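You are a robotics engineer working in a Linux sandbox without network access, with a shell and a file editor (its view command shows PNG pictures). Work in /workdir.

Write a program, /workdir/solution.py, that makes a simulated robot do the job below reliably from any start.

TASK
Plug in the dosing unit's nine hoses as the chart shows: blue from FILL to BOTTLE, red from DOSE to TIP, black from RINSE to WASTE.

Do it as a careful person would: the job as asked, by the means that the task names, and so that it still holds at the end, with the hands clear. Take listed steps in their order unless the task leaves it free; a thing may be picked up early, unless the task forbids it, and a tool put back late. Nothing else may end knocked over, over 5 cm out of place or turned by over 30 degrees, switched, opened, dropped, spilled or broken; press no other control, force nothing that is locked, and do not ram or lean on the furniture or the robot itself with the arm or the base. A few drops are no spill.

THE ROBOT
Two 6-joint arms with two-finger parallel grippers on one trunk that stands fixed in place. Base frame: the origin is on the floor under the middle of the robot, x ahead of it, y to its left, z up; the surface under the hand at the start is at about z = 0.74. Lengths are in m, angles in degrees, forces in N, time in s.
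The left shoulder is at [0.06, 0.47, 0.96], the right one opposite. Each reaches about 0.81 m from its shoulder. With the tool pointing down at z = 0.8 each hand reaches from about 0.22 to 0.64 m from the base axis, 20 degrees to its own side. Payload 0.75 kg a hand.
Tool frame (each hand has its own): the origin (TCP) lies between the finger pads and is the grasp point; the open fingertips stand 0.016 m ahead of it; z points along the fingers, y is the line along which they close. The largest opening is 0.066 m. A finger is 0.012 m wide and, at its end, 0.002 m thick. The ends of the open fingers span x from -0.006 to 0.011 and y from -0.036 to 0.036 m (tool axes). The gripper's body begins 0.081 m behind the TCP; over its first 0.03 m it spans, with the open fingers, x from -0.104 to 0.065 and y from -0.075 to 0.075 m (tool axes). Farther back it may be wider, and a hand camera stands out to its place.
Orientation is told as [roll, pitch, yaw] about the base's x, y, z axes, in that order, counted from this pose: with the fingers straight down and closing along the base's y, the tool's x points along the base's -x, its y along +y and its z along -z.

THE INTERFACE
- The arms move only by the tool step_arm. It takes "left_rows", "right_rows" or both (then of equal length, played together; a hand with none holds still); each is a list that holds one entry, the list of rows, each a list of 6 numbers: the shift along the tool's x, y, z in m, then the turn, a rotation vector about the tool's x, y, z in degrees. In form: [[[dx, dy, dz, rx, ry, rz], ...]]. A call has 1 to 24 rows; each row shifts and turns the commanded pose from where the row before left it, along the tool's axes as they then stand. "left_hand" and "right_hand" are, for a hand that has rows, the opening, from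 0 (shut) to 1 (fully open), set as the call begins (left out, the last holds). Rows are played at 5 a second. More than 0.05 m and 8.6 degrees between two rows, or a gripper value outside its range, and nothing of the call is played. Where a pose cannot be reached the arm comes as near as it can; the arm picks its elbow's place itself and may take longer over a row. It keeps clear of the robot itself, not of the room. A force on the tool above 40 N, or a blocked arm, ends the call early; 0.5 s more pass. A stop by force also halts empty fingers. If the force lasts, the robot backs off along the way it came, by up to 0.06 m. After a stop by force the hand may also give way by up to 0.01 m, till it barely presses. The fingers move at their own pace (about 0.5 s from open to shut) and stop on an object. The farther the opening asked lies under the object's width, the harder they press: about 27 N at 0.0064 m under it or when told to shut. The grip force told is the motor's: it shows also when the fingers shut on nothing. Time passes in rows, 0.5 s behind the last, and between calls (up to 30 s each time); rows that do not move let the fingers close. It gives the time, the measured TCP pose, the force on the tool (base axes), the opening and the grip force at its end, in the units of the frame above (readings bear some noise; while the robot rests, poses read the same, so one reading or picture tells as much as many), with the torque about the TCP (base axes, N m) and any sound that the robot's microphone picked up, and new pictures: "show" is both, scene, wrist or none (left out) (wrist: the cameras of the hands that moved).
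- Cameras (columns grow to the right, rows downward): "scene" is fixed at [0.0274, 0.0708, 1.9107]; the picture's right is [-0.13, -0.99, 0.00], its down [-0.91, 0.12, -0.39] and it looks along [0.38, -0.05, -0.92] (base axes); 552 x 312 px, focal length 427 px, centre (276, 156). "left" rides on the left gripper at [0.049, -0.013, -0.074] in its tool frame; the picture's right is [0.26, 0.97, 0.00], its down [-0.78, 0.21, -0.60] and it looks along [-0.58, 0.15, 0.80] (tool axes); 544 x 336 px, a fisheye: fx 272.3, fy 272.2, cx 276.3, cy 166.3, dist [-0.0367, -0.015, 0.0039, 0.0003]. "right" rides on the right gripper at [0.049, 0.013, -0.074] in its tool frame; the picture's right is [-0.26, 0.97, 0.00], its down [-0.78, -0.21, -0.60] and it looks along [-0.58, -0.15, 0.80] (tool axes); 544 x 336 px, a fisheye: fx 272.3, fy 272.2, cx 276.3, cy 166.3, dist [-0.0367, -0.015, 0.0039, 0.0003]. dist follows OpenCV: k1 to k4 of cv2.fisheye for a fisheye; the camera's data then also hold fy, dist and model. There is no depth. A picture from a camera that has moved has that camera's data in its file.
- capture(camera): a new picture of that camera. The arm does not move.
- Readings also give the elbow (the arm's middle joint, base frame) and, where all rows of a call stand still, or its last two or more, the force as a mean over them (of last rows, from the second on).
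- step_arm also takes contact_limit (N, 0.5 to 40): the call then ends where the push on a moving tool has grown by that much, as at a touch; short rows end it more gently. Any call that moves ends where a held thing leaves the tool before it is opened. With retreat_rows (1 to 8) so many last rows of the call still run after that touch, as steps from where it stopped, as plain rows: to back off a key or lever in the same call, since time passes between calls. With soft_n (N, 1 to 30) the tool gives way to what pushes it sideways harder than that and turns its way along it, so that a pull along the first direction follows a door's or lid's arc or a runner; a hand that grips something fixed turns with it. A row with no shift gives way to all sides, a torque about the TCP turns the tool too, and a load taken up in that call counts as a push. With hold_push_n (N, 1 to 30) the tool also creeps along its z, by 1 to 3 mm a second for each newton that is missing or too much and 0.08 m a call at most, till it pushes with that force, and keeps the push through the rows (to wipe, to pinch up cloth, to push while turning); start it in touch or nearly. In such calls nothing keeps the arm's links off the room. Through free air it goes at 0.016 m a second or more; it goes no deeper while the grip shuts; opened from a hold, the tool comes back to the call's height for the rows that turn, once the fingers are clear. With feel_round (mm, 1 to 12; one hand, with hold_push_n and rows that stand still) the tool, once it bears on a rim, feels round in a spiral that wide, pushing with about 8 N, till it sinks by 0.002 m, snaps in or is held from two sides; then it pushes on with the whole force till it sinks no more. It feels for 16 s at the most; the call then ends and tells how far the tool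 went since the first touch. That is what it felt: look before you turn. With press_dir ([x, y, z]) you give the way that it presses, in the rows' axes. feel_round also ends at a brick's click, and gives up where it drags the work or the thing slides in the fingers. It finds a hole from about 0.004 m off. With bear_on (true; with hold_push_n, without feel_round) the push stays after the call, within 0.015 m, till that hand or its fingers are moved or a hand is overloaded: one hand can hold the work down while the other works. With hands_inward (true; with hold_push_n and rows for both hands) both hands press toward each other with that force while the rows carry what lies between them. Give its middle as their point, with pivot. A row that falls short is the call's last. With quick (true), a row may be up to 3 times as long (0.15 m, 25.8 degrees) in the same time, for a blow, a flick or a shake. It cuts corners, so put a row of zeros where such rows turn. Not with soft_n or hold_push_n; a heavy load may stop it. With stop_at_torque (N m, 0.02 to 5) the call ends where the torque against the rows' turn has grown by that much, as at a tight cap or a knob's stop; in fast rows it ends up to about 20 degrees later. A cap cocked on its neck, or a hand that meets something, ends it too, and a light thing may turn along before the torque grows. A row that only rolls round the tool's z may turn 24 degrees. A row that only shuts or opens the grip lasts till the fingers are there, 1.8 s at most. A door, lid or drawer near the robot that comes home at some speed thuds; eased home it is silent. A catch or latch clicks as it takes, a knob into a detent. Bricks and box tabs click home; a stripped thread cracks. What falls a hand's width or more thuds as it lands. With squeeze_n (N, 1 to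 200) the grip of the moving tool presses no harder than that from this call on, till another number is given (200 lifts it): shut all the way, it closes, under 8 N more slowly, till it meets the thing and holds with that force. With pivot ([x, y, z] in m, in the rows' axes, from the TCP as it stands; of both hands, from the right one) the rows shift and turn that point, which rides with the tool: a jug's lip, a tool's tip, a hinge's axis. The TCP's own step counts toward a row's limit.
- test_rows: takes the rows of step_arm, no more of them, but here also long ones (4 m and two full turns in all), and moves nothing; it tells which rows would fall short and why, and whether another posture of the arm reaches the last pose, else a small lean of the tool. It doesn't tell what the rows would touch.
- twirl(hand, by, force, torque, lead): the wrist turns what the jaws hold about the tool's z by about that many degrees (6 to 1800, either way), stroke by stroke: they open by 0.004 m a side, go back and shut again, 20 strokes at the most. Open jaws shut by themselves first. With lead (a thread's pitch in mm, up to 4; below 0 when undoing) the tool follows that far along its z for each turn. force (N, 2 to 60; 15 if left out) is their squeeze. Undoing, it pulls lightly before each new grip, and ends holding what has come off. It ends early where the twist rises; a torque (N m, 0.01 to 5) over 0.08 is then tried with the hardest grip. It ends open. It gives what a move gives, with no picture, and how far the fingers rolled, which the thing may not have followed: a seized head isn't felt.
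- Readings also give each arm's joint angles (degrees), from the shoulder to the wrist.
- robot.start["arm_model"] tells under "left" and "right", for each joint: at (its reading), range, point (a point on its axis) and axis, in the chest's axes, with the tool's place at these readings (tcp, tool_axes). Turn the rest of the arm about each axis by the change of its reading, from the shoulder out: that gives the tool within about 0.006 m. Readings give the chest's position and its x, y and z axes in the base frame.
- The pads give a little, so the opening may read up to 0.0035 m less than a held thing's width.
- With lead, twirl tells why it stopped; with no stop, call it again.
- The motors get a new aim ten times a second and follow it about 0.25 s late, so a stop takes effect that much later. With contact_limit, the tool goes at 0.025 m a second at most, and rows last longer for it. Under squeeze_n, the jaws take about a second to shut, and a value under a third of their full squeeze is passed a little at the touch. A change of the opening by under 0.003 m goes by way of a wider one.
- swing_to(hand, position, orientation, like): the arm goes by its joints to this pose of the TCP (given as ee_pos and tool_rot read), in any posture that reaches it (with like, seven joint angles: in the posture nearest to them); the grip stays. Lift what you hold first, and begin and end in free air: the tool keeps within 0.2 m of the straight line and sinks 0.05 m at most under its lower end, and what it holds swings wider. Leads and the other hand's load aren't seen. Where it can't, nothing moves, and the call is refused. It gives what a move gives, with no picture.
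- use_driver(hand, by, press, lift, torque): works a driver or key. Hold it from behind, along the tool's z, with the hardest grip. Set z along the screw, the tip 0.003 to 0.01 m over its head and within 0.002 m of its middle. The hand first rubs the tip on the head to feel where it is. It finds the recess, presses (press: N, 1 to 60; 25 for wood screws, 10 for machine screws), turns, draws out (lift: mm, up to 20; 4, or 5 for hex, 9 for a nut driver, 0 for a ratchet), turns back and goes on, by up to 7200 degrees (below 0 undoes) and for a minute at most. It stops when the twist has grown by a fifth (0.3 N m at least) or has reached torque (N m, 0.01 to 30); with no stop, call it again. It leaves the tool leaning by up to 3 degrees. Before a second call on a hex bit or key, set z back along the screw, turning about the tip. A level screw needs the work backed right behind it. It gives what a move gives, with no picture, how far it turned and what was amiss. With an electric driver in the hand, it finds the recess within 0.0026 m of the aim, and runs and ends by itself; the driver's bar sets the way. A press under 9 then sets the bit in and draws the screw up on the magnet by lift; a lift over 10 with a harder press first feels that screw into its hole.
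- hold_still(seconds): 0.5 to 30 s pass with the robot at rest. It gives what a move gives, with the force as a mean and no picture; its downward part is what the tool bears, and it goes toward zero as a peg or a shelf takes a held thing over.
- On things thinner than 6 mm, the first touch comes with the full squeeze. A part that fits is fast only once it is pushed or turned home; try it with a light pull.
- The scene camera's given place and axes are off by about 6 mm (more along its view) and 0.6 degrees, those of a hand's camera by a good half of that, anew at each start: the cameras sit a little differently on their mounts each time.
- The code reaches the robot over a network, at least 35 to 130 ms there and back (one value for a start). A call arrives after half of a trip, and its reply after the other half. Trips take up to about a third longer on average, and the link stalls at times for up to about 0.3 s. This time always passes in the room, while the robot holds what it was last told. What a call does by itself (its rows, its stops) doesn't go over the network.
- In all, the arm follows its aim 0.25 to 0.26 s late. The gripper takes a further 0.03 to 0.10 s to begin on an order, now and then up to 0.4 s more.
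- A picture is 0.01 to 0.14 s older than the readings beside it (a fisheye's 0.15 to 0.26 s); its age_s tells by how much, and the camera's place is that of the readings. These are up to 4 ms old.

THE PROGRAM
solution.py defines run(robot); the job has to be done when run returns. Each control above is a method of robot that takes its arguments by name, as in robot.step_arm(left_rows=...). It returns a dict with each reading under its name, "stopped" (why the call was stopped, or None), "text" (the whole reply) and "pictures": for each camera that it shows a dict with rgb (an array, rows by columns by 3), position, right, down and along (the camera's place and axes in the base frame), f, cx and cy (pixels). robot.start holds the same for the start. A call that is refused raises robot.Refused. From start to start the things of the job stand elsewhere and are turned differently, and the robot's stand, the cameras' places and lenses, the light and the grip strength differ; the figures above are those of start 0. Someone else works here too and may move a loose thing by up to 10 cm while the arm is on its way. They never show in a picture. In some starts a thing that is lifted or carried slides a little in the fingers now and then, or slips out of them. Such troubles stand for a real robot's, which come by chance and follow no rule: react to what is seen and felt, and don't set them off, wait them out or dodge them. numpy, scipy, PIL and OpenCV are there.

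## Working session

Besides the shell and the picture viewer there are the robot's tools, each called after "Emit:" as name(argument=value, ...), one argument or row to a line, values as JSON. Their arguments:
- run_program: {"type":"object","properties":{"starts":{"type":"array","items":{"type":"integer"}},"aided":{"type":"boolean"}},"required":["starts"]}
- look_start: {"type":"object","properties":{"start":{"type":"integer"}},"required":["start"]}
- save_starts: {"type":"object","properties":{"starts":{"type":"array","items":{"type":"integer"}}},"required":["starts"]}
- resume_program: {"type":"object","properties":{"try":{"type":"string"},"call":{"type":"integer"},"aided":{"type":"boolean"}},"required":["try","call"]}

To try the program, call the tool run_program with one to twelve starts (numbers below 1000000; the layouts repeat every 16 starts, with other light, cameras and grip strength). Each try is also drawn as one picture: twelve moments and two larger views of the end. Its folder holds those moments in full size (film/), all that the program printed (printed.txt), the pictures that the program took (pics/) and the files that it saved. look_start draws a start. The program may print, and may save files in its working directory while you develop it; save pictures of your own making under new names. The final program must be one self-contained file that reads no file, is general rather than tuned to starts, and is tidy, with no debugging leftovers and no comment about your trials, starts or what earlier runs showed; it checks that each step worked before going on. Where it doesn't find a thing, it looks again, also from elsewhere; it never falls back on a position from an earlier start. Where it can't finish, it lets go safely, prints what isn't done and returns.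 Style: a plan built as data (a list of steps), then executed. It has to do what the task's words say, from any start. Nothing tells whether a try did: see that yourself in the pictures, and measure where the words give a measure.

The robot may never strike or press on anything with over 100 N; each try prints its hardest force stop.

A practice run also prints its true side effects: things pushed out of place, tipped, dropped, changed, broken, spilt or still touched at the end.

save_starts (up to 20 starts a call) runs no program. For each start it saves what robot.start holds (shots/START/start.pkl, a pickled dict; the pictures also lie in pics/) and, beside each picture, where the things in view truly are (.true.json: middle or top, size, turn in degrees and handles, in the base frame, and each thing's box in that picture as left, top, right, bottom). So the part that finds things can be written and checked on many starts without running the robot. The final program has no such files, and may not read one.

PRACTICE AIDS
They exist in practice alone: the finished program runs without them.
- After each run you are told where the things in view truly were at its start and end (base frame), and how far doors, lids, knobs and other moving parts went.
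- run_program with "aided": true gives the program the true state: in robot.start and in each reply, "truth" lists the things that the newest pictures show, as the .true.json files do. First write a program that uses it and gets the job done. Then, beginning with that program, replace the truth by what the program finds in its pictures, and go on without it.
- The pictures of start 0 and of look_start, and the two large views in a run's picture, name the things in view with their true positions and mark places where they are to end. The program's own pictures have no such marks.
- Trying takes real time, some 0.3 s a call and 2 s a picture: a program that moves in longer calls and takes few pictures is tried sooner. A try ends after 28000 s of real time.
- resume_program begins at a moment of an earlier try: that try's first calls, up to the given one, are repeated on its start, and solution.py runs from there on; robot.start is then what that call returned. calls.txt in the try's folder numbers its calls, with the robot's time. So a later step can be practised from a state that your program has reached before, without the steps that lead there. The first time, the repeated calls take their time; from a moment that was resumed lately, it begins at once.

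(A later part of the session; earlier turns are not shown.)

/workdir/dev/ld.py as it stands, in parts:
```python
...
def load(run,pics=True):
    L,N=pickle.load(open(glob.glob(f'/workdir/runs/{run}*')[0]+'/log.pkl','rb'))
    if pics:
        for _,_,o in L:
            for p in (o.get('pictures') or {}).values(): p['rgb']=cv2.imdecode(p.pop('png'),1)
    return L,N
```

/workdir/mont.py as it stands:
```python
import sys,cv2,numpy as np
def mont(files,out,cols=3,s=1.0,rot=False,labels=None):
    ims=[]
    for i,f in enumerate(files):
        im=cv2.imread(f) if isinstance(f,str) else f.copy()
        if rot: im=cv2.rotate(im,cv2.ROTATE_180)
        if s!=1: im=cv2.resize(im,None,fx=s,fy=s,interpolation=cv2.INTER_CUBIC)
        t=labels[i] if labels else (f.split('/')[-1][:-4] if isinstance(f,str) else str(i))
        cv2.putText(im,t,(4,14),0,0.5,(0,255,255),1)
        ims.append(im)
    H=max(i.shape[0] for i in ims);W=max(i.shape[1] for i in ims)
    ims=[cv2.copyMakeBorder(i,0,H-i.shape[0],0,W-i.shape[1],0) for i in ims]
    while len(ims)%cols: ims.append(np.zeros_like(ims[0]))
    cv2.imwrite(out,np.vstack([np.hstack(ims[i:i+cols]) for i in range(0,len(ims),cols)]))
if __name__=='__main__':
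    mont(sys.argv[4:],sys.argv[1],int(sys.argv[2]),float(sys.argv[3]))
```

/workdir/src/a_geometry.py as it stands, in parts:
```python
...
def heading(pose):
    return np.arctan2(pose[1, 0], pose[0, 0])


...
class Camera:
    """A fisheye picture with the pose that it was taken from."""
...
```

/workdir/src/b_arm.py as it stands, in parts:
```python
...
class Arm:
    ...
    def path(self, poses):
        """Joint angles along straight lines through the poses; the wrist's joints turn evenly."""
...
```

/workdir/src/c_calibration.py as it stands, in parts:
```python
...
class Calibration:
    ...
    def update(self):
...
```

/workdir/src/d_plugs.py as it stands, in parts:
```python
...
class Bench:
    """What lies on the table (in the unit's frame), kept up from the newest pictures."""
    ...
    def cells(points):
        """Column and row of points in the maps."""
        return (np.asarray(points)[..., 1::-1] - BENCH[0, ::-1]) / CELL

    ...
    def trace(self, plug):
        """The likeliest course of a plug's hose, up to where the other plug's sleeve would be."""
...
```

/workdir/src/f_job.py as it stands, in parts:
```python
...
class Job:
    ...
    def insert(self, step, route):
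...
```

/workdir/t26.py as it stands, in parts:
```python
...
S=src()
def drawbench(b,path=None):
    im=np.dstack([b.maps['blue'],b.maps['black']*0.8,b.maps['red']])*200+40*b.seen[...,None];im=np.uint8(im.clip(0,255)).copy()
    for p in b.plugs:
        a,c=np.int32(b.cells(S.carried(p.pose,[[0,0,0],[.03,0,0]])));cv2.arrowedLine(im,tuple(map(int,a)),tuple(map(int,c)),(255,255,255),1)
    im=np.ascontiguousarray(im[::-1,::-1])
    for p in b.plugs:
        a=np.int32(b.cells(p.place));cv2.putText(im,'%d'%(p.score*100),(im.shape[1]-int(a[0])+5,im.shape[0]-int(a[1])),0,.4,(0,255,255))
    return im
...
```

```bash
cd /workdir && ls runs | tail -8; cat dev/harness.py; cat dev/ld.py; cat t26.py shp.py; grep -E "=====|TROUBLE|GAVE|wall|search|hover|landing" runs/015_start1/dbg.txt | uniq | cut -c1-150
```

```text
012_start0
013_start0
014_start16
014_start18
014_start2
014_start5
015_start1
015_start3


# ==== development harness
import pickle as _pickle, time as _time, traceback as _tb, os as _os
np.set_printoptions(linewidth=220, suppress=True, precision=2)
_LOG = []; _NOTES = []
class _Logged:
    def __init__(s, robot):
        s._r = robot; s.start = robot.start; s.Refused = robot.Refused; _LOG.append(('start', {}, robot.start))
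    def __getattr__(s, name):
        def call(**k):
            o = getattr(s._r, name)(**k); _LOG.append((name, k, o)); return o
        return call
def _say(*a):
    t = [o['time'] for _, _, o in _LOG if 'time' in o][-1]
    _OUT.write(f'[{len(_LOG)-1} {t}] ' + ' '.join(str(np.round(x, 2)) if isinstance(x, (float, np.ndarray)) else str(x) for x in a) + '\n'); _OUT.flush()
def _keep(kind, **k): _NOTES.append((kind, len(_LOG) - 1, k))
_run = run
def run(robot):
    global _OUT
    _OUT = open('dbg.txt', 'w'); t = _time.time()
    try: _run(_Logged(robot))
    except BaseException:
        _OUT.write(_tb.format_exc()); raise
    finally:
        _say('wall', _time.time() - t, 'cpu', _time.process_time())
        for _, _, o in _LOG:
            for p in (o.get('pictures') or {}).values():
                if 'rgb' in p: p['png'] = cv2.imencode('.png', p.pop('rgb'))[1]
        _pickle.dump((_LOG, _NOTES), open('log.pkl', 'wb'))
import pickle,cv2,sys,glob,numpy as np,types
np.set_printoptions(linewidth=220,suppress=True,precision=2)
sys.path.insert(0,'/workdir')
from mont import mont
def src():
    m=types.ModuleType('S');sys.modules['S']=m;m._say=lambda *a:None;m._keep=lambda *a,**k:None
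    exec(compile(''.join(open(f).read() for f in sorted(glob.glob('/workdir/src/*.py'))),'src','exec'),m.__dict__);return m
def load(run,pics=True):
    L,N=pickle.load(open(glob.glob(f'/workdir/runs/{run}*')[0]+'/log.pkl','rb'))
    if pics:
        for _,_,o in L:
            for p in (o.get('pictures') or {}).values(): p['rgb']=cv2.imdecode(p.pop('png'),1)
    return L,N
import sys,time;sys.path.insert(0,'dev')
from ld import *
S=src()
def drawbench(b,path=None):
    im=np.dstack([b.maps['blue'],b.maps['black']*0.8,b.maps['red']])*200+40*b.seen[...,None];im=np.uint8(im.clip(0,255)).copy()
    for p in b.plugs:
        a,c=np.int32(b.cells(S.carried(p.pose,[[0,0,0],[.03,0,0]])));cv2.arrowedLine(im,tuple(map(int,a)),tuple(map(int,c)),(255,255,255),1)
    im=np.ascontiguousarray(im[::-1,::-1])
    for p in b.plugs:
        a=np.int32(b.cells(p.place));cv2.putText(im,'%d'%(p.score*100),(im.shape[1]-int(a[0])+5,im.shape[0]-int(a[1])),0,.4,(0,255,255))
    return im
if __name__=='__main__':
    ims=[];lab=[]
    for arg in sys.argv[1:]:
        run,*upto=arg.split(':');upto=list(map(int,upto))
        L,N=load(run);b=S.Bench();t=time.time()
        for kind,c,k in N:
            if kind=='look':
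                while upto and c>upto[0]: ims.append(drawbench(b));lab.append(f'{run} {upto.pop(0)}')
                if not upto: break
                b.update(S.Camera(dict(L[c][2]['pictures'][k['side']]),k['pose']),k['tool'],0.066,k['seated'])
        if upto: ims.append(drawbench(b));lab.append(f'{run} end')
        print(time.time()-t)
    mont(ims,'v/a.png',2,1,labels=lab)
import sys;sys.path.insert(0,'dev')
from ld import *
L,N=load(sys.argv[1]);ims=[];lab=[]
for c in sys.argv[4:]:
    for k,p in (L[int(c)][2].get('pictures') or {}).items():
        ims.append(np.uint8(255*(p['rgb'][...,::-1]/255.)**.8));lab.append(c+k[0])
mont(ims,'v/a.png',int(sys.argv[2]),float(sys.argv[3]),labels=lab)
[26 87.4] ===== blue hose into ALKALI BOTTLE left
[26 87.4] hover [-54.14 425.83 -28.  ] -172.73 cost 0.09 gap 32.0
[35 108.3] landing 0.63 76.0 [-62.62 233.   -28.  ]
[59 144.7] ===== blue hose into ALKALI FILL left
[60 150.2] hover [-89.68 219.19 -28.  ] 72.45 cost 0.98 gap 22.0
[88 196.0] ===== red hose into ALKALI TIP right
[88 196.0] hover [ 131.94 -408.54  -28.  ] 1.75 cost 0.07 gap 32.0
[96 210.7] landing 1.08 72.0 [ -77.32 -231.97  -28.  ]
[118 244.6] ===== black hose into ALKALI WASTE right
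[118 244.6] hover [  52.05 -361.4   -28.  ] -2.08 cost 0.34 gap 32.0
[125 259.7] landing 1.7 64.0 [-106.72 -192.15  -28.  ]
[148 295.2] ===== red hose into ALKALI DOSE right
[150 302.6] hover [-105.51 -218.52  -28.  ] -89.32 cost 0.99 gap 22.0
[176 342.1] ===== black hose into ALKALI RINSE right
[177 347.6] hover [-149.3  -156.94  -28.  ] -100.53 cost 0.14 gap 32.0
[206 389.1] ===== blue hose into HARDNESS BOTTLE right
[206 389.1] hover [ -46.68 -257.97  -28.  ] 167.0 cost 0.02 gap 32.0
[217 410.5] landing 0.18 92.0 [  -6.33 -341.05  -28.  ]
[242 447.8] ===== red hose into HARDNESS TIP right
[242 447.8] hover [-141.55 -195.84  -28.  ] 173.3 cost 1.23 gap 22.0
[252 468.8] landing 0.67 72.0 [ -77.32 -313.97  -28.  ]
[274 502.8] ===== black hose into HARDNESS WASTE right
[274 502.8] hover [  33.61 -306.87  -28.  ] 2.48 cost 0.75 gap 32.0
[282 518.1] landing 0.26 60.0 [-121.18 -269.37  -28.  ]
[305 552.3] ===== blue hose into HARDNESS FILL right
[306 557.3] hover [  36.57 -274.58  -28.  ] -14.59 cost -0.03 gap 32.0
[335 601.1] ===== red hose into HARDNESS DOSE right
[336 606.4] hover [-137.2  -283.27  -28.  ] -100.5 cost 0.15 gap 32.0
[362 645.7] ===== black hose into HARDNESS RINSE right
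[364 653.0] search
[368 669.6] search
[370 676.9] search
[374 691.8] TROUBLE the right arm stopped: stopped in row 12 (right hand): the arm was blocked (upper arm on something outside); the commanded pose is
[380 698.6] TROUBLE the right arm stopped: stopped in row 4 (right hand): the arm was blocked (upper arm on something outside); the commanded pose is 
[389 709.9] TROUBLE the right arm stopped: stopped in row 4 (right hand): the arm was blocked (upper arm on something outside); the commanded pose is 
[397 720.4] TROUBLE the right arm stopped: stopped in row 3 (right hand): the arm was blocked (upper arm on something outside); the commanded pose is 
[403 728.8] ===== red hose into ACID TIP left
[403 728.8] hover [ 61.61 348.72 -28.  ] -3.32 cost 0.04 gap 32.0
[413 745.3] landing 0.03 92.0 [ -6.33 341.05 -28.  ]
[437 783.9] ===== blue hose into ACID BOTTLE left
[437 783.9] hover [ 44.19 230.87 -28.  ] 9.15 cost 0.77 gap 32.0
[445 797.8] landing 0.47 72.0 [-77.32 313.97 -28.  ]
[470 834.1] ===== black hose into ACID WASTE left
[470 834.1] hover [-139.68  271.11  -28.  ] 175.36 cost 0.11 gap 32.0
[472 844.0] hover [ 99.15 264.44 -28.  ] -1.48 cost 0.31 gap 32.0
[482 865.8] landing 1.65 84.0 [-33.74 279.37 -28.  ]
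[505 902.3] ===== black hose into ACID RINSE left
[506 907.6] hover [-78.13 259.35 -28.  ] 66.12 cost 0.48 gap 25.0
[594 1020.9] TROUBLE the plug would not go in
[596 1024.4] landing 1.15 84.0 [-33.74 279.37 -28.  ]
[601 1039.4] hover [-37.79 230.59 -28.  ] 57.24 cost 0.21 gap 32.0
[657 1123.7] TROUBLE the plug would not go in
[659 1127.2] landing 1.15 84.0 [-33.74 279.37 -28.  ]
[664 1141.5] hover [-38.76 230.52 -28.01] 54.95 cost 0.28 gap 32.0
[740 1237.2] TROUBLE the plug would not go in
[742 1240.7] landing 1.15 84.0 [-33.74 279.37 -28.  ]
[746 1248.7] search
[750 1263.6] search
[752 1271.3] search
[756 1285.7] TROUBLE no black plug lies where it can be taken
[760 1290.6] ===== red hose into ACID DOSE left
[761 1295.3] hover [-91.75 323.81 -28.  ] 79.17 cost 0.03 gap 32.0
[824 1372.5] ===== blue hose into ACID FILL left
[825 1377.8] hover [-142.33  278.83  -28.  ] 97.93 cost 0.1 gap 32.0
[864 1431.1] GAVE UP the left hand finds no free way
[865 1435.3] wall 2584.85 cpu 53.97
```

```bash
cd /workdir && grep -E "=====|TROUBLE|GAVE|wall|search|hover|landing" runs/015_start3/dbg.txt | uniq | cut -c1-150
```

```text
[26 87.5] ===== blue hose into ALKALI BOTTLE left
[26 87.5] hover [ 68.63 382.2  -28.  ] 6.37 cost 0.06 gap 32.0
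[34 103.4] landing 0.26 76.0 [-62.62 233.   -28.  ]
[58 140.2] ===== blue hose into ALKALI FILL left
[59 145.7] hover [-103.9   201.83  -28.  ] 81.09 cost 0.13 gap 32.0
[85 187.2] ===== red hose into ALKALI TIP right
[85 187.2] hover [  97.47 -253.59  -28.  ] -1.16 cost 0.03 gap 32.0
[93 202.1] landing 0.34 76.0 [ -62.62 -233.    -28.  ]
[116 237.1] ===== black hose into ALKALI WASTE right
[116 237.1] hover [  85.18 -368.66  -28.  ] -1.06 cost 0.18 gap 32.0
[124 252.7] landing 0.2 60.0 [-121.18 -187.37  -28.  ]
[149 287.8] ===== red hose into ALKALI DOSE right
[150 293.3] hover [ -97.81 -202.41  -28.  ] -75.67 cost 0.07 gap 32.0
[178 334.3] ===== black hose into ALKALI RINSE right
[180 341.6] hover [-139.57 -164.08  -28.  ] -97.69 cost 0.27 gap 32.0
[210 383.9] ===== blue hose into HARDNESS BOTTLE right
[210 383.9] hover [ -71.89 -268.25  -28.  ] 177.33 cost 0.01 gap 32.0
[219 403.9] landing 0.57 92.0 [  -6.33 -341.05  -28.  ]
[243 439.6] ===== red hose into HARDNESS TIP right
[243 439.6] hover [  86.51 -451.26  -28.  ] -24.42 cost 0.62 gap 32.0
[253 456.3] landing 0.76 76.0 [ -62.62 -315.    -28.  ]
[277 492.5] ===== black hose into HARDNESS WASTE right
[277 492.5] hover [  74.73 -332.78  -28.  ] -0.56 cost 0.26 gap 32.0
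[284 505.4] TROUBLE the right arm stopped: stopped in row 1 (right hand): the force on the tool passed its limit at 40 N (the readings are from after 
[290 515.6] hover [-164.56 -328.55  -28.  ] 178.51 cost 0.62 gap 32.0
[292 524.8] hover [  74.54 -335.01  -28.  ] -3.34 cost 1.12 gap 32.0
[301 545.5] landing 0.68 52.0 [-149.06 -256.15  -28.  ]
[324 579.9] ===== blue hose into HARDNESS FILL right
[325 584.9] search
[329 600.6] search
[331 608.0] search
[335 622.9] hover [-114.84 -330.61  -28.  ] -94.08 cost 0.19 gap 32.0
[341 635.4] TROUBLE the right arm stopped: stopped in row 1 (right hand): the force on the tool passed its limit at 40 N (the readings are from after 
[347 647.7] hover [-113.77 -330.06  -27.97] -94.25 cost 1.07 gap 32.0
[353 660.2] TROUBLE the right arm stopped: stopped in row 1 (right hand): the force on the tool passed its limit at 40 N (the readings are from after 
[359 672.3] hover [-117.58 -330.11  -28.  ] -92.68 cost 2.04 gap 32.0
[389 716.1] ===== red hose into HARDNESS DOSE right
[390 721.4] hover [-160.36 -268.56  -28.  ] -106.73 cost 1.42 gap 22.0
[417 760.2] ===== black hose into HARDNESS RINSE right
[419 767.5] hover [-166.2  -233.13  -28.  ] -112.23 cost 0.31 gap 32.0
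[427 782.2] TROUBLE the plug has shifted in the fingers
[434 797.8] search
[438 810.0] search
[440 817.4] hover [-169.35 -228.01  -28.  ] -108.82 cost 1.21 gap 32.0
[449 833.6] TROUBLE the right arm stopped: stopped in row 1 (right hand): the force on the tool passed its limit at 40 N (the readings are from after 
[455 846.3] search
[459 858.4] search
[461 865.7] hover [-171.26 -226.64  -28.  ] -108.69 cost 2.17 gap 32.0
[468 879.2] TROUBLE the right arm stopped: stopped in row 1 (right hand): the force on the tool passed its limit at 40 N (the readings are from after 
[474 891.4] search
[478 903.5] search
[480 911.0] hover [-174.22 -225.57  -28.  ] -110.14 cost 3.2 gap 32.0
[510 958.4] ===== red hose into ACID TIP left
[510 958.4] hover [ 43.24 339.42 -28.  ] 4.88 cost 0.06 gap 32.0
[520 974.5] landing 0.06 92.0 [ -6.33 341.05 -28.  ]
[543 1010.1] ===== blue hose into ACID BOTTLE left
[543 1010.1] hover [149.49 260.13 -28.  ] 20.38 cost 0.62 gap 32.0
[550 1024.5] landing 0.37 72.0 [-77.32 313.97 -28.  ]
[572 1059.2] ===== black hose into ACID WASTE left
[572 1059.2] hover [-46.4  276.82 -28.  ] -162.54 cost 0.19 gap 32.0
[581 1078.8] landing 1.81 88.0 [-19.8  276.78 -28.  ]
[603 1112.2] ===== black hose into ACID RINSE left
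[604 1117.5] hover [-67.87 252.23 -28.  ] 57.78 cost 0.09 gap 32.0
[605 1122.0] search
[609 1137.6] search
[611 1145.2] hover [-72.46 243.2  -28.  ] 71.2 cost 0.51 gap 32.0
[666 1215.6] ===== red hose into ACID DOSE left
[667 1220.2] hover [-68.06 314.06 -28.  ] 60.97 cost 0.08 gap 32.0
[745 1309.2] TROUBLE the plug would not go in
[747 1312.7] landing 1.03 60.0 [-121.18  337.37  -28.  ]
[753 1329.8] search
[757 1343.6] hover [-112.59  311.33  -28.  ] 91.33 cost 0.13 gap 32.0
[787 1387.6] ===== blue hose into ACID FILL left
[788 1392.8] hover [-112.45  273.02  -28.  ] 77.51 cost 0.06 gap 32.0
[902 1512.3] TROUBLE the plug would not go in
[904 1515.8] landing 0.14 72.0 [-77.32 313.97 -28.  ]
[909 1530.8] search
[913 1544.5] search
[915 1552.1] hover [-77.15 287.43 -28.  ] 76.08 cost 0.06 gap 32.0
[971 1627.0] GAVE UP the left hand finds no free way
[972 1631.1] wall 2706.03 cpu 69.58
```

```bash
cd /workdir && python3 shp.py 015_start1 2 1.3 363 364 && cp v/a.png v/b.png && python3 shp.py 015_start3 2 1.3 325 434 605 753
```

```text
(no output)
```

View /workdir/v/b.png

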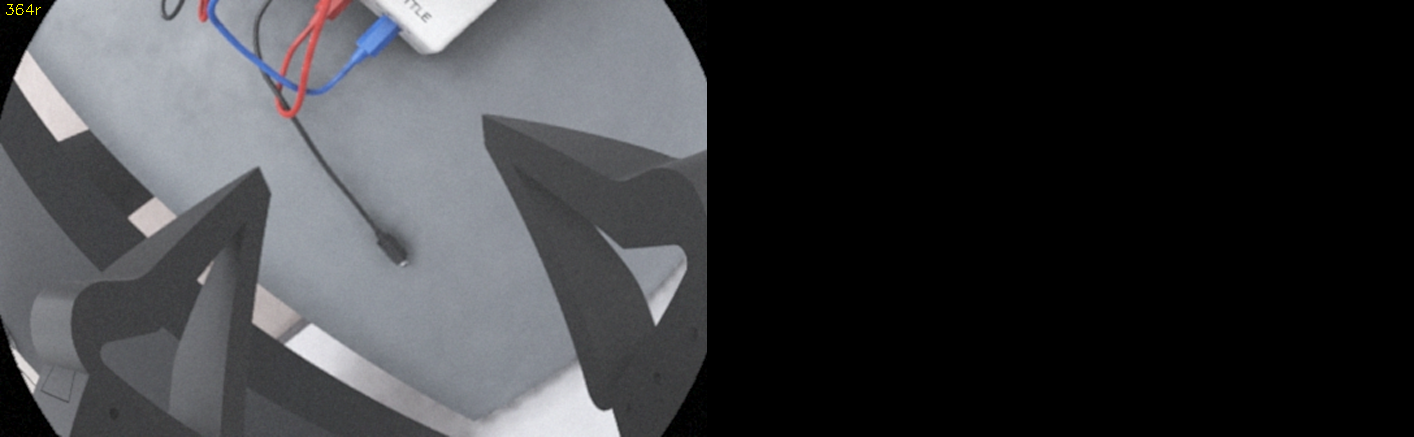

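View /workdir/v/a.png

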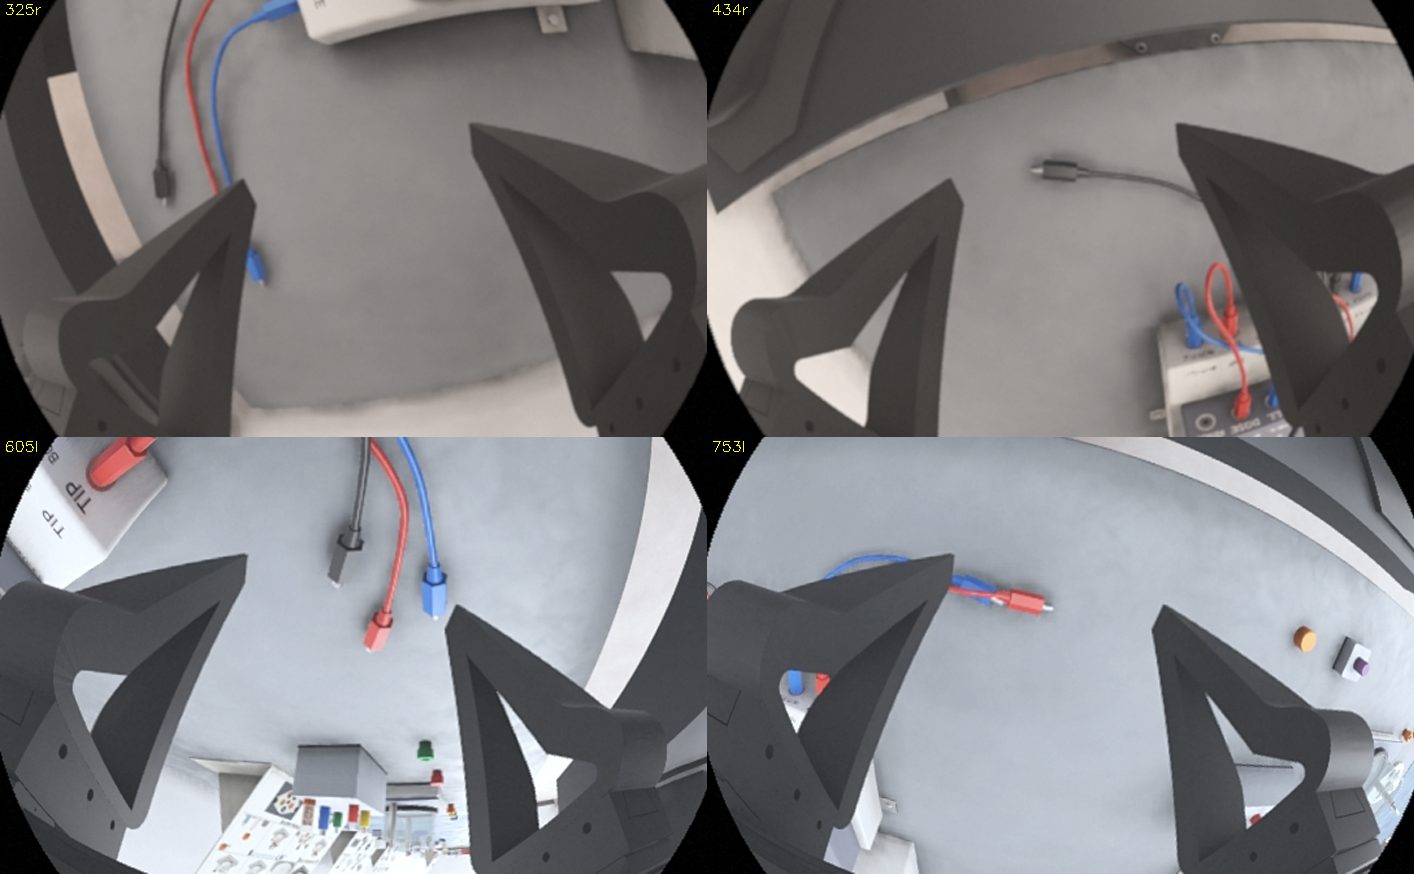

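```bash
cd /workdir && cat > t28.py <<'EOF'
import sys,time;sys.path.insert(0,'dev')
from ld import *
from t26 import drawbench,S
# RUN colour:call ...
run=sys.argv[1];want=[(a.split(':')[0],int(a.split(':')[1])) for a in sys.argv[2:]]
L,N=load(run);b=S.Bench();ims=[];lab=[]
cand=[];S._keep=lambda kind,**k:cand.append(k) if kind=='candidate' else None
for kind,c,k in N:
    if kind=='look':
        cand.clear()
        b.update(S.Camera(dict(L[c][2]['pictures'][k['side']]),k['pose']),k['tool'],0.066,k['seated'])
        for col,cc in want:
            if cc==c:
                print('--',c,col,'eye',k['pose'][:3,3]*1000)
                for q in cand:
                    if q['colour']==col: print('  cand',q['pose'][:3,3]*1000,round(S.heading(q['pose'])/S.DEG),round(q['score'],2),round(float(q['thick']),2))
                im=drawbench(b)
                for p in b.plugs:
                    if p.colour==col:
                        co,ev=b.trace(p);print('  plug',p.place*1000,round(p.score,2),'ev',round(float(ev),2),'end',co[-1]*1000)
                        pts=np.int32(b.cells(co));pts=np.c_[im.shape[1]-pts[:,0],im.shape[0]-pts[:,1]]
                        cv2.polylines(im,[np.int32(pts)],False,(0,255,255),1)
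                ims.append(im);lab.append(f'{c} {col}')
mont(ims,'v/a.png',2,1,labels=lab)
EOF
python3 t28.py 015_start1 black:364 black:746; cp v/a.png v/b.png;  python3 t28.py 015_start3 blue:325 black:434 black:605 red:753 blue:909
```

```text
-- 364 black eye [ -26.1  -162.18  214.1 ]
  cand [-118.5 -262.5  -28. ] -100 0.73 0.91
  cand [-234.  -24.  -28.] 100 0.2 0.66
  cand [-236.   -10.5  -28. ] 95 0.33 0.66
  cand [-237.   -69.5  -28. ] -80 0.33 0.65
  cand [-234.   -34.5  -28. ] -100 0.02 0.64
  plug [-118.69 -265.    -28.  ] 0.73 ev 0.51 end [-76.84 -56.26 -28.  ]
  plug [-129.52  259.95  -28.  ] 0.49 ev 0.88 end [ 83.78 266.19 -28.  ]
  plug [-42.15 256.72 -28.  ] 0.53 ev 0.47 end [-255.01  256.89  -28.  ]
  plug [-137.89  271.63  -28.  ] 0.63 ev 0.9 end [ 75.85 267.49 -28.  ]
  plug [100.35 264.95 -28.  ] 0.94 ev 0.89 end [-113.24  269.11  -28.  ]
-- 746 black eye [-102.82   52.02  209.08]
  plug [-40.17 228.9  -28.  ] 0.63 ev 0.19 end [-116.82   27.37  -28.  ]
  plug [-118.93 -265.59  -28.  ] 0.87 ev 0.42 end [-66.68 -56.24 -28.  ]
-- 325 blue eye [  29.62 -202.19  214.34]
  plug [-76.64 180.65 -28.  ] 0.92 ev 0.89 end [127.12 251.52 -28.  ]
  plug [-104.32  202.59  -28.  ] 0.9 ev 0.72 end [-41.49  15.6  -28.  ]
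  plug [ 68.06 382.74 -28.  ] 0.93 ev 0.17 end [-143.07  339.56  -28.  ]
  plug [149.49 260.13 -28.  ] 0.86 ev 0.89 end [-54.22 189.14 -28.  ]
-- 434 black eye [-240.43 -192.07  212.93]
  cand [-168.   -226.61  -28.  ] -105 0.89 0.73
  plug [-168.81 -228.08  -28.  ] 0.89 ev 0.7 end [-43.48 -59.49 -28.  ]
  plug [-46.4  276.82 -28.  ] 0.81 ev 0.88 end [159.43 339.68 -28.  ]
  plug [184.04 346.38 -28.  ] 0.64 ev 0.87 end [-21.86 282.6  -28.  ]
-- 605 black eye [-119.77  149.42  106.82]
  cand [-66.14 249.6  -28.  ] 45 0.36 0.78
  plug [-233.14   67.13  -28.  ] 0.47 ev 0.96 end [-398.25  144.17  -28.  ]
  plug [132.93 322.92 -28.  ] 0.53 ev 0.29 end [-68.27 251.4  -28.  ]
  plug [-173.1  -225.79  -28.  ] 0.64 ev 0.75 end [-47.31 -55.59 -28.  ]
  plug [-152.79 -160.38  -28.  ] 0.49 ev 0.59 end [ 25.31 -71.02 -28.  ]
  plug [184.04 346.38 -28.  ] 0.64 ev 0.47 end [-20.07 275.93 -28.  ]
-- 753 red eye [-189.01  310.23  214.89]
  cand [-110.5  309.5  -28. ] 90 0.91 0.92
  plug [-112.01  310.25  -28.  ] 0.91 ev 0.71 end [-31.38 129.31 -28.  ]
-- 909 blue eye [-145.65  285.24  211.54]
  cand [-77.33 286.7  -28.  ] 75 0.94 0.92
  plug [-77.15 287.43 -28.  ] 0.94 ev 0.44 end [-68.54  77.12 -28.  ]
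```

```bash
cd /workdir && cat t24.py; echo ------; cat t25.py; echo -----; cat t22.py; echo ----; cat t27.py; python3 t27.py 015_start1 015_start3
```

```text
import sys;sys.path.insert(0,'dev')
from ld import *
S=src();DEG=S.DEG
W=tuple(map(float,sys.argv[1].split(',')))
data=pickle.load(open('v/held.pkl','rb')) if len(sys.argv)<3 else None
if data is None:
    data=[]
    for run in ('014_start2','014_start5','014_start16','014_start18'):
        L,N=load(run);first=False
        for kind,call,k in N:
            if kind=='plug': first=True
            if kind=='held':
                o=L[call][2];p=dict(o['pictures'][k['side']])
                data.append((run,call,first,p,k,o[k['side']+'_finger_gap']));first=False
    pickle.dump(data,open('v/held.pkl','wb'))
for run,call,first,p,k,gap in data:
    cam=S.Camera(p,k['pose']);c=k['colour']
    rolls=np.radians([0] if gap>0.0127 else [30] if gap<0.0118 else [-17,17])
    if first:
        sc,ref,roll=max(((*S.search_plug(cam,c,k['prior']@S.frame([0,0.00042*(1 if k['side']=='right' else -1),0]),(0.006,0,0.004),(0,0,0),r,W),r) for r in rolls),key=lambda f:f[0])
        ref=S.unrolled(S.fit_plug(cam,c,ref,(0.002,0.0005,0.0004,0.1,0.04,0.01),roll))
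        0 and print(run,call,c,'first %.2f'%sc,ref[:3,3]*1000,S.difference(k['prior'],ref)*([1000]*3+[57.3]*3))
    near,wide=(max(((*S.search_plug(cam,c,ref,reach,turn*DEG*S.Y,r,W),r) for r in rolls),key=lambda f:f[0]) for reach,turn in (((0,0,0),0),((0.008,0,0.005),25)))
    (wide[0]>near[0]+0.03) and print('     ',call,c,'%.2f %.2f'%(near[0],wide[0]),(S.difference(ref,wide[1])*([1000]*3+[57.3]*3))[[0,2,4]],'<<<' if wide[0]>near[0]+0.06 else '')
------
import sys;sys.path.insert(0,'dev')
from ld import *
S=src();DEG=S.DEG;W=(1,.5,1)
data=pickle.load(open('v/held.pkl','rb'))
def draw(cam,pose,roll,zoom=3,half=60):
    pts,_,_,kinds=S.plug_outline(cam.seen_from(pose).eye,roll);px=cam.project(S.carried(pose,pts));c=np.int32(cam.project(pose[:3,3]))
    im=np.uint8(255*(cam.picture['rgb'][...,::-1]/255.)**.7);im=cv2.copyMakeBorder(im,half,half,half,half,0)[c[1]:c[1]+2*half,c[0]:c[0]+2*half]
    im=cv2.resize(im,None,fx=zoom,fy=zoom,interpolation=cv2.INTER_CUBIC)
    for q,kk in zip(px,kinds): cv2.circle(im,tuple(np.int32((q-c+half+.5)*zoom)),1,[(0,255,0),(0,255,255),(255,0,255)][kk],-1)
    return im
ims=[];lab=[]
for run,call,first,p,k,gap in data:
    cam=S.Camera(p,k['pose']);c=k['colour']
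    rolls=np.radians([0] if gap>0.0127 else [30] if gap<0.0118 else [-17,17])
    if first: held=k['prior']@S.frame([0,0.00042*(1 if k['side']=='right' else -1),0])
    near,wide=(max(((*S.search_plug(cam,c,held,reach,turn*DEG*S.Y,r,W),r) for r in rolls),key=lambda f:f[0]) for reach,turn in (((0.004*first,0,0),0),((0.008,0,0.005),25)))
    slid=wide[0]>near[0]+(0.04 if first else 0.08)
    _,start,roll=wide if slid else near
    fit=S.unrolled(S.fit_plug(cam,c,start,(0.001,0.0002,0.001 if slid else 0.0004,0.1,0.04,0.005),roll))
    print(run,call,c,'%.2f %.2f'%(near[0],wide[0]),'SLID'*int(slid),fit[:3,3]*1000,'nose',S.carried(fit,S.NOSE*S.X)*1000,(S.difference(held,fit)*([1000]*3+[57.3]*3))[[0,2,4]],roll)
    held=fit
    if (run[9:],call) in [('5',79),('5',81),('5',192),('5',193),('5',194),('2',152),('2',156),('16',153),('16',137),('2',97),('18',150),('18',155)]: ims.append(draw(cam,fit,roll));lab.append(run[9:]+' '+str(call))
mont(ims,'v/a.png',4,1,labels=lab)
-----
import sys;sys.path.insert(0,'dev')
from ld import *
S=src()
def draw(L,call,k,zoom=3,half=90):
    o=L[call][2];pics=o.get('pictures')
    p=dict(next(iter(pics.values())));cam=S.Camera(p,k['pose']);pose=k['plug']
    pts,_,_,kinds=S.plug_outline(cam.seen_from(pose).eye,k.get("roll",0));px=cam.project(S.carried(pose,pts));c=np.int32(cam.project(pose[:3,3]))
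    im=np.uint8(255*(p['rgb'][...,::-1]/255.)**.7);im=cv2.copyMakeBorder(im,half,half,half,half,0)[c[1]:c[1]+2*half,c[0]:c[0]+2*half]
    im=cv2.resize(im,None,fx=zoom,fy=zoom,interpolation=cv2.INTER_CUBIC)
    for q,kk in zip(px,kinds): cv2.circle(im,tuple(np.int32((q-c+half+.5)*zoom)),1,[(0,255,0),(0,255,255),(255,0,255)][kk],-1)
    return im
if __name__=='__main__':
    L,N=load(sys.argv[1]);kinds=sys.argv[2].split(',');a,b=map(int,sys.argv[3:5]);ims=[];lab=[]
    for kind,call,k in N:
        if kind in kinds and a<=call<=b: ims.append(draw(L,call,k,2,80));lab.append(f'{kind}{call}')
    mont(ims,'v/a.png',5,1,labels=lab)
----
import sys,re,glob,numpy as np
# per push: fix at the last align, stall depth at ~3 N, snap depth and force
for run in sys.argv[1:]:
    lines=open(glob.glob(f'runs/{run}')[0]+'/dbg.txt').read().splitlines();cur=None;P=[];print(run)
    def flush():
        global P
        if P:
            d3=[d for f,d,s in P if f<=3.01][-1];sn=[i for i,p in enumerate(P) if p[2]]
            print('  %-42s fix %-22s n%-4s held %-22s gap %s d@3N %5.1f'%(cur,fix,n,held,gap,d3[0]), 'SNAP f%.1f before %.1f after %.1f'%(P[sn[0]][0],P[sn[0]-1][1][0],P[-1][1][0]) if sn else 'fail f%.1f d %.1f'%(P[-1][0],P[-1][1][0]),'yz %.1f %.1f'%tuple(P[-1][1][1:]))
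        P=[]
    for l in lines:
        m=re.search(r'push ([\d.]+) \[([^\]]*)\].* (\d)$',l)
        if m: P.append((float(m[1]),np.array(m[2].split(),float),int(m[3])));continue
        flush()
        if '=====' in l: cur=l.split('===== ')[1].replace(' hose into','')
        m=re.search(r'align (\w+) (\[[^\]]*\])',l)
        if m: n,fix=m[1],m[2]
        m=re.search(r'held (\[[^\]]*\]).* ([\d.]+)$',l)
        if m: held,gap=m[1],m[2]
015_start1
  blue ALKALI BOTTLE left                    fix [0.14 0.08 0.23]       n105  held [-0.33  0.09 11.72]    gap 13.2 d@3N   1.3 SNAP f12.0 before 4.8 after 8.4 yz -0.4 -1.0
  blue ALKALI FILL left                      fix [-0.03  0.09  0.26]    n141  held [ 0.24 -0.06 11.25]    gap 11.7 d@3N  -0.1 SNAP f9.0 before 6.6 after 8.4 yz -0.6 0.3
  red ALKALI TIP right                       fix [ 0.87 -0.18 -0.38]    n86   held [-1.38  0.06 11.52]    gap 13.0 d@3N   0.6 SNAP f9.0 before 5.0 after 8.9 yz -0.3 0.3
  black ALKALI WASTE right                   fix [ 0.43 -0.   -0.32]    n35   held [-4.96 -0.14 11.12]    gap 13.0 d@3N   3.2 SNAP f9.0 before 5.7 after 10.4 yz -1.1 0.1
  red ALKALI DOSE right                      fix [ 0.    0.07 -0.04]    n89   held [-2.99 -0.07 12.42]    gap 11.7 d@3N   4.8 SNAP f9.0 before 7.0 after 11.3 yz -0.8 0.1
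  black ALKALI RINSE right                   fix [ 0.09 -0.19 -0.06]    n111  held [-2.25  0.   12.63]    gap 13.2 d@3N   4.2 SNAP f9.0 before 7.9 after 10.8 yz -0.1 -0.3
  blue HARDNESS BOTTLE right                 fix [ 1.   -0.38  0.09]    n58   held [ 0.02  0.17 11.66]    gap 13.2 d@3N   2.9 SNAP f10.5 before 4.9 after 8.0 yz -0.3 -0.6
  red HARDNESS TIP right                     fix [ 1.14 -0.32 -0.07]    n74   held [-3.37  0.23 13.14]    gap 13.2 d@3N   1.1 SNAP f10.5 before 3.6 after 7.5 yz -0.1 1.0
  black HARDNESS WASTE right                 fix [ 1.68 -0.23 -0.26]    n71   held [ 0.61 -0.05 11.7 ]    gap 13.2 d@3N   0.4 SNAP f9.0 before 4.4 after 8.6 yz -0.4 0.1
  blue HARDNESS FILL right                   fix [ 2.13 -0.4  -1.26]    n28   held [-0.32  0.08 11.13]    gap 12.1 d@3N  -0.5 SNAP f10.5 before 5.5 after 7.7 yz -0.1 0.9
  red HARDNESS DOSE right                    fix [ 2.11 -0.31 -0.7 ]    n29   held [ 1.06  0.01 10.61]    gap 11.7 d@3N   1.0 SNAP f9.0 before 5.5 after 7.5 yz -0.1 0.7
  red ACID TIP left                          fix [ 1.76  0.77 -0.86]    n58   held [ 0.82  0.17 11.36]    gap 13.2 d@3N  -0.8 SNAP f10.5 before 3.5 after 7.1 yz -0.8 1.1
  blue ACID BOTTLE left                      fix [ 0.59  0.31 -0.08]    n84   held [-0.6   0.34 14.32]    gap 12.8 d@3N   2.8 SNAP f9.0 before 7.3 after 9.7 yz -0.3 0.4
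  black ACID WASTE left                      fix [ 0.28 -0.12  0.23]    n75   held [ 0.74  0.11 13.55]    gap 13.0 d@3N   4.6 SNAP f7.5 before 7.7 after 9.8 yz -0.1 -0.2
  black ACID RINSE left                      fix [0.48 0.04 0.87]       n14   held [ 3.31  0.27 12.46]    gap 11.4 d@3N  -1.0 fail f7.5 d -0.7 yz -1.3 -0.1
  black ACID RINSE left                      fix [1.31 0.43 0.41]       n36   held [-0.27  0.68 24.06]    gap 11.4 d@3N  12.9 fail f1.5 d 12.9 yz 5.0 0.1
  black ACID RINSE left                      fix [1.86 0.77 0.38]       n50   held [ 1.45  0.67 17.39]    gap 11.4 d@3N   6.0 fail f15.0 d 7.0 yz -2.9 -2.0
  black ACID RINSE left                      fix [ 2.61  1.38 -0.09]    n15   held [ 1.11  0.78 17.35]    gap 11.4 d@3N   2.5 fail f15.0 d 2.9 yz -3.0 -1.4
  black ACID RINSE left                      fix [0.99 0.74 0.3 ]       n40   held [-3.28  0.93 27.42]    gap 13.0 d@3N  12.6 fail f1.5 d 12.6 yz 6.0 1.6
  black ACID RINSE left                      fix [2.67 1.34 0.12]       n20   held [-3.08  0.9  27.29]    gap 13.0 d@3N  14.6 fail f1.5 d 14.6 yz 4.7 1.1
  black ACID RINSE left                      fix [1.63 0.61 0.25]       n33   held [-2.98  0.84 27.1 ]    gap 13.0 d@3N  15.2 fail f1.5 d 15.2 yz 0.7 -1.4
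  black ACID RINSE left                      fix [1.64 0.98 0.19]       n20   held [-1.43  1.12 22.1 ]    gap 13.2 d@3N  11.2 fail f15.0 d 12.0 yz -0.9 -1.4
  black ACID RINSE left                      fix [2.49 1.28 0.35]       n20   held [-0.77  1.48 22.69]    gap 13.2 d@3N  10.9 fail f13.5 d 12.8 yz -1.9 -1.7
  black ACID RINSE left                      fix [0.69 0.43 0.41]       n39   held [-2.44  2.05 29.03]    gap 13.2 d@3N  14.5 fail f0.0 d 14.5 yz 0.4 0.0
  black ACID RINSE left                      fix [0.92 0.34 0.26]       n46   held [-2.07  2.1  29.13]    gap 13.2 d@3N  17.0 fail f1.5 d 17.0 yz 5.7 0.4
  red ACID DOSE left                         fix [ 3.03  0.88 -1.43]    n20   held [ 0.83  0.11 10.31]    gap 11.4 d@3N  -4.0 fail f0.0 d -4.0 yz -2.6 -1.3
  red ACID DOSE left                         fix [ 1.49  0.29 -0.56]    n19   held [ 0.84  0.21 10.43]    gap 11.4 d@3N   0.3 SNAP f10.5 before 3.2 after 7.2 yz -0.3 1.2
  blue ACID FILL left                        fix [ 3.55  0.99 -2.01]    n31   held [ 0.67  0.38 11.34]    gap 11.4 d@3N  -1.6 fail f7.5 d -0.9 yz -1.6 0.5
  blue ACID FILL left                        fix [ 2.95  0.66 -1.72]    n19   held [ 0.79  0.41 11.11]    gap 11.4 d@3N  -1.2 SNAP f10.5 before 3.1 after 7.2 yz -0.4 1.7
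015_start3
  blue ALKALI BOTTLE left                    fix [0.4  0.09 0.18]       n107  held [ 1.48 -0.04 10.76]    gap 12.6 d@3N   3.9 SNAP f9.0 before 5.5 after 9.5 yz -0.4 -1.1
  blue ALKALI FILL left                      fix [-0.06 -0.28  0.81]    n147  held [ 0.15 -0.04 12.21]    gap 13.0 d@3N   4.1 SNAP f6.0 before 4.7 after 9.4 yz -0.1 0.7
  red ALKALI TIP right                       fix [ 0.05 -0.18 -0.18]    n99   held [-2.95  0.08 13.36]    gap 13.0 d@3N   2.4 SNAP f9.0 before 5.3 after 9.2 yz 0.7 0.6
  black ALKALI WASTE right                   fix [ 0.08 -0.04  0.04]    n127  held [-0.88 -0.09 12.3 ]    gap 13.0 d@3N   2.7 SNAP f9.0 before 7.2 after 9.9 yz 0.3 -0.7
  red ALKALI DOSE right                      fix [ 0.27 -0.45 -0.03]    n121  held [ 0.93  0.21 10.37]    gap 13.0 d@3N   2.1 SNAP f9.0 before 4.5 after 8.3 yz 0.6 0.2
  black ALKALI RINSE right                   fix [ 0.04 -0.36 -0.23]    n141  held [ 0.2   0.04 12.5 ]    gap 13.0 d@3N   4.2 SNAP f7.5 before 7.9 after 10.0 yz 0.7 0.2
  blue HARDNESS BOTTLE right                 fix [ 0.21 -0.   -0.07]    n63   held [ 0.22  0.17 11.86]    gap 12.6 d@3N   0.5 SNAP f10.5 before 4.9 after 9.1 yz 0.6 1.0
  red HARDNESS TIP right                     fix [ 1.34 -0.3  -0.57]    n71   held [-2.04  0.08 12.6 ]    gap 13.0 d@3N   2.5 SNAP f9.0 before 6.4 after 7.6 yz 0.6 0.2
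  black HARDNESS WASTE right                 fix [ 0.77 -0.31 -0.39]    n63   held [ 0.82 -0.05 11.72]    gap 13.0 d@3N   3.3 SNAP f7.5 before 7.1 after 9.0 yz 0.7 0.1
  blue HARDNESS FILL right                   fix [ 3.25 -0.75 -1.73]    n26   held [ 0.24  0.15 11.99]    gap 13.0 d@3N  -2.6 SNAP f9.0 before 4.1 after 6.0 yz 1.1 1.1
  red HARDNESS DOSE right                    fix [ 2.2  -0.65 -1.12]    n23   held [ 1.56  0.14 11.39]    gap 13.0 d@3N  -0.8 SNAP f9.0 before 5.7 after 7.4 yz 0.9 1.0
  black HARDNESS RINSE right                 fix [ 2.56 -0.59 -0.85]    n25   held [-1.57  0.02 13.29]    gap 13.0 d@3N   1.1 SNAP f9.0 before 3.3 after 7.3 yz 0.7 0.4
  red ACID TIP left                          fix [ 1.54  0.57 -0.11]    n57   held [ 1.84  0.01 10.67]    gap 13.0 d@3N   2.0 SNAP f9.0 before 6.1 after 8.0 yz -0.2 0.6
  blue ACID BOTTLE left                      fix [ 1.34  0.51 -0.12]    n74   held [ 1.33 -0.08 11.2 ]    gap 13.0 d@3N  -0.8 SNAP f9.0 before 4.8 after 7.6 yz -0.6 0.7
  black ACID WASTE left                      fix [ 1.73  0.66 -0.5 ]    n76   held [-3.87 -0.06 13.69]    gap 13.0 d@3N  -0.9 SNAP f9.0 before 3.4 after 7.2 yz -0.6 0.9
  black ACID RINSE left                      fix [ 2.   -0.16 -0.94]    n32   held [-1.66 -0.05 14.76]    gap 11.5 d@3N  -0.6 fail f7.5 d 0.2 yz -1.6 0.4
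  black ACID RINSE left                      fix [ 2.31 -0.24 -0.83]    n31   held [-1.55  0.06 14.56]    gap 11.5 d@3N  -1.1 fail f7.5 d -0.8 yz -1.9 -1.4
  black ACID RINSE left                      fix [ 2.65 -0.14 -1.23]    n26   held [-1.75  0.07 14.45]    gap 11.5 d@3N   1.1 SNAP f7.5 before 6.0 after 7.9 yz -0.6 1.4
  red ACID DOSE left                         fix [ 3.3   0.1  -1.42]    n24   held [ 0.76 -0.03 10.8 ]    gap 11.5 d@3N  -2.7 fail f7.5 d -2.3 yz -1.6 -0.0
  red ACID DOSE left                         fix [ 2.75  0.23 -0.88]    n28   held [ 1.05 -0.08 10.35]    gap 11.5 d@3N  -2.7 fail f7.5 d -2.2 yz -1.9 -0.1
  red ACID DOSE left                         fix [ 4.22 -0.22 -1.86]    n17   held [ 1.24 -0.08 10.07]    gap 11.5 d@3N  -4.5 fail f0.0 d -4.5 yz -3.1 -0.8
  red ACID DOSE left                         fix [ 1.77 -0.   -0.22]    n29   held [ 1.36 -0.09  9.89]    gap 11.5 d@3N  -1.9 fail f7.5 d -1.6 yz -1.5 0.4
  red ACID DOSE left                         fix [ 1.67 -0.16 -0.48]    n27   held [ 1.01  0.03 11.77]    gap 11.5 d@3N   5.0 SNAP f10.5 before 9.3 after 10.7 yz -0.8 0.5
  blue ACID FILL left                        fix [ 2.46 -0.18 -1.02]    n32   held [ 0.41  0.18 10.91]    gap 12.2 d@3N  -3.1 fail f0.0 d -3.1 yz -1.9 -1.1
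  blue ACID FILL left                        fix [ 2.71  0.19 -0.93]    n27   held [ 0.65  0.04 10.6 ]    gap 12.2 d@3N  -3.6 fail f0.0 d -3.6 yz -2.9 -1.3
  blue ACID FILL left                        fix [ 2.92  0.26 -1.19]    n28   held [ 0.21  0.16 10.56]    gap 11.5 d@3N  -3.4 fail f0.0 d -3.4 yz -2.6 -1.8
  blue ACID FILL left                        fix [ 1.67 -0.22 -0.17]    n29   held [ 0.29  0.15 10.51]    gap 11.5 d@3N  -2.3 fail f7.5 d -2.0 yz -1.9 -0.5
  blue ACID FILL left                        fix [ 3.06  0.16 -0.97]    n28   held [-1.3  -0.02 12.57]    gap 12.2 d@3N  -0.3 fail f7.5 d 1.9 yz -0.5 1.3
  blue ACID FILL left                        fix [ 2.69 -0.12 -1.36]    n26   held [-0.99  0.02 13.61]    gap 11.5 d@3N  -2.3 fail f7.5 d -2.1 yz -1.2 -0.5
  blue ACID FILL left                        fix [ 2.46 -0.01 -1.12]    n32   held [-1.46  0.01 13.31]    gap 11.5 d@3N   0.9 SNAP f7.5 before 4.2 after 7.3 yz -0.7 0.7
```

```bash
cd /workdir && cat > t29.py <<'EOF'
import sys;sys.path.insert(0,'dev')
from ld import *
data=[]
for run in ('014_start2','014_start5','014_start16','014_start18','015_start1','015_start3'):
    L,N=load(run);first=False
    for kind,call,k in N:
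        if kind=='plug': first=True
        if kind=='held':
            o=L[call][2];p=dict(o['pictures'][k['side']])
            data.append((run,call,first,p,k,o[k['side']+'_finger_gap']));first=False
pickle.dump(data,open('v/held.pkl','wb'))
print(len(data))
print([(r[4:],c,'F'*f,round(g*1000,1)) for r,c,f,p,k,g in data if k['colour']=='black' and (f or r[:3]=='014')])
EOF
python3 t29.py; sed -n '/^\[50[6-9] /,/^\[53[0-9] /p' runs/015_start1/dbg.txt | grep -v steer | cut -c1-170 | head -30; sed -n '/^\[42[0-9] /p' runs/015_start3/dbg.txt | cut -c1-170
```

```text
243
[('start2', 152, 'F', 13.1), ('start2', 155, '', 13.1), ('start2', 156, '', 13.1), ('start5', 160, 'F', 12.9), ('start5', 164, '', 12.9), ('start5', 165, '', 12.9), ('start16', 132, 'F', 13.1), ('start16', 136, '', 13.1), ('start16', 137, '', 13.1), ('start16', 153, '', 11.5), ('start16', 168, 'F', 13.1), ('start16', 172, '', 13.1), ('start16', 173, '', 13.1), ('start16', 243, 'F', 13.1), ('start16', 244, '', 13.1), ('start16', 245, '', 13.1), ('start18', 150, 'F', 12.9), ('start18', 154, '', 12.9), ('start18', 155, '', 12.9), ('start1', 125, 'F', 13.2), ('start1', 184, 'F', 13.2), ('start1', 282, 'F', 13.2), ('start1', 482, 'F', 13.2), ('start1', 514, 'F', 11.4), ('start1', 609, 'F', 13.2), ('start1', 671, 'F', 13.2), ('start3', 124, 'F', 13.0), ('start3', 188, 'F', 13.0), ('start3', 301, 'F', 13.0), ('start3', 427, 'F', 11.5), ('start3', 489, 'F', 13.0), ('start3', 581, 'F', 13.0), ('start3', 619, 'F', 11.5)]
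[506 907.6] hover [-78.13 259.35 -28.  ] 66.12 cost 0.48 gap 25.0
[508 915.2]   relocate [0.41 0.38 0.  ] [ 2.81 -0.13 -0.92] 0.63
[511 918.0]     touch -3.2 [0.  0.9 3.1]
[512 918.8]     touch -0.89 [-0.9  0.1  9.1]
[512 918.8]   down 0.13 [1.04 1.   0.  ] [-0.9  0.1  9.1]
[514 922.7]   held [ 4.13  0.31 12.34] off [-3.03  0.31 -1.58 -3.22 21.96  0.94] scores 0.43 0.52 SLID 11.4
[515 927.4]   align None [0. 0. 0.]
[515 927.4]   held [ 3.62  0.27 12.49] off [ 0.47 -0.05  0.23 -2.09  0.01  0.1 ] scores 0.51 0.59  11.4
[516 928.9]   align 14 [0.48 0.04 0.87]
[516 928.9]   held [ 3.31  0.27 12.46] off [ 0.22  0.    0.23 -2.41 -1.99  0.07] scores 0.52 0.6  11.4
[521 933.1]     push 0.0 [-1.25 -0.28 -0.27] [ 0.1  -0.01 -0.  ] [-5.5 10.5  0.9] 11.4 0
[522 934.0]     push 0.0 [-1.15 -0.82  0.19] [0.16 0.09 0.07] [-6.4 10.2  2. ] 11.4 0
[523 934.8]     push 1.5 [-1.06 -0.97  0.09] [0.26 0.08 0.07] [-4.8  3.3  2.4] 11.4 0
[524 935.6]     push 3.0 [-0.96 -1.02  0.1 ] [0.3  0.09 0.22] [-6.1  0.8  2. ] 11.4 0
[525 936.5]     push 4.5 [-0.87 -1.17 -0.  ] [ 0.33  0.08 -0.08] [-6.9  1.5  2.4] 11.4 0
[526 937.3]     push 6.0 [-0.77 -1.27 -0.1 ] [0.36 0.08 0.29] [-9.6  4.7  1.8] 11.4 0
[527 938.1]     push 7.5 [-0.66 -1.27 -0.1 ] [0.26 0.08 0.07] [-14.4   8.9   1.3] 11.4 0
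[529 942.0]   align 20 [ 7.37  1.17 -0.96]
[529 942.0]   held [ 3.84  0.24 12.21] off [-0.57 -0.03 -0.15 -3.44  0.64  0.02] scores 0.52 0.59  11.4
[530 944.5]   align None [ 7.37  1.17 -0.96]
[421 774.8]   relocate [ 0.5  -1.59 -0.  ] [8.9  0.21 6.58] 0.59
[424 777.5]     touch -3.21 [-0.2 -0.4  6.4]
[425 778.4]     touch -0.01 [-0.5 -1.1 15.2]
[425 778.4]   down 0.23 [ 1.82 -0.9   0.  ] [-0.5 -1.1 15.2]
[427 782.2]   held [ 0.92 -0.03  8.71] off [-1.04 -0.03  2.85 -2.36 -3.03 -0.06] scores 0.39 0.47 SLID 11.5
[427 782.2] TROUBLE the plug has shifted in the fingers
```

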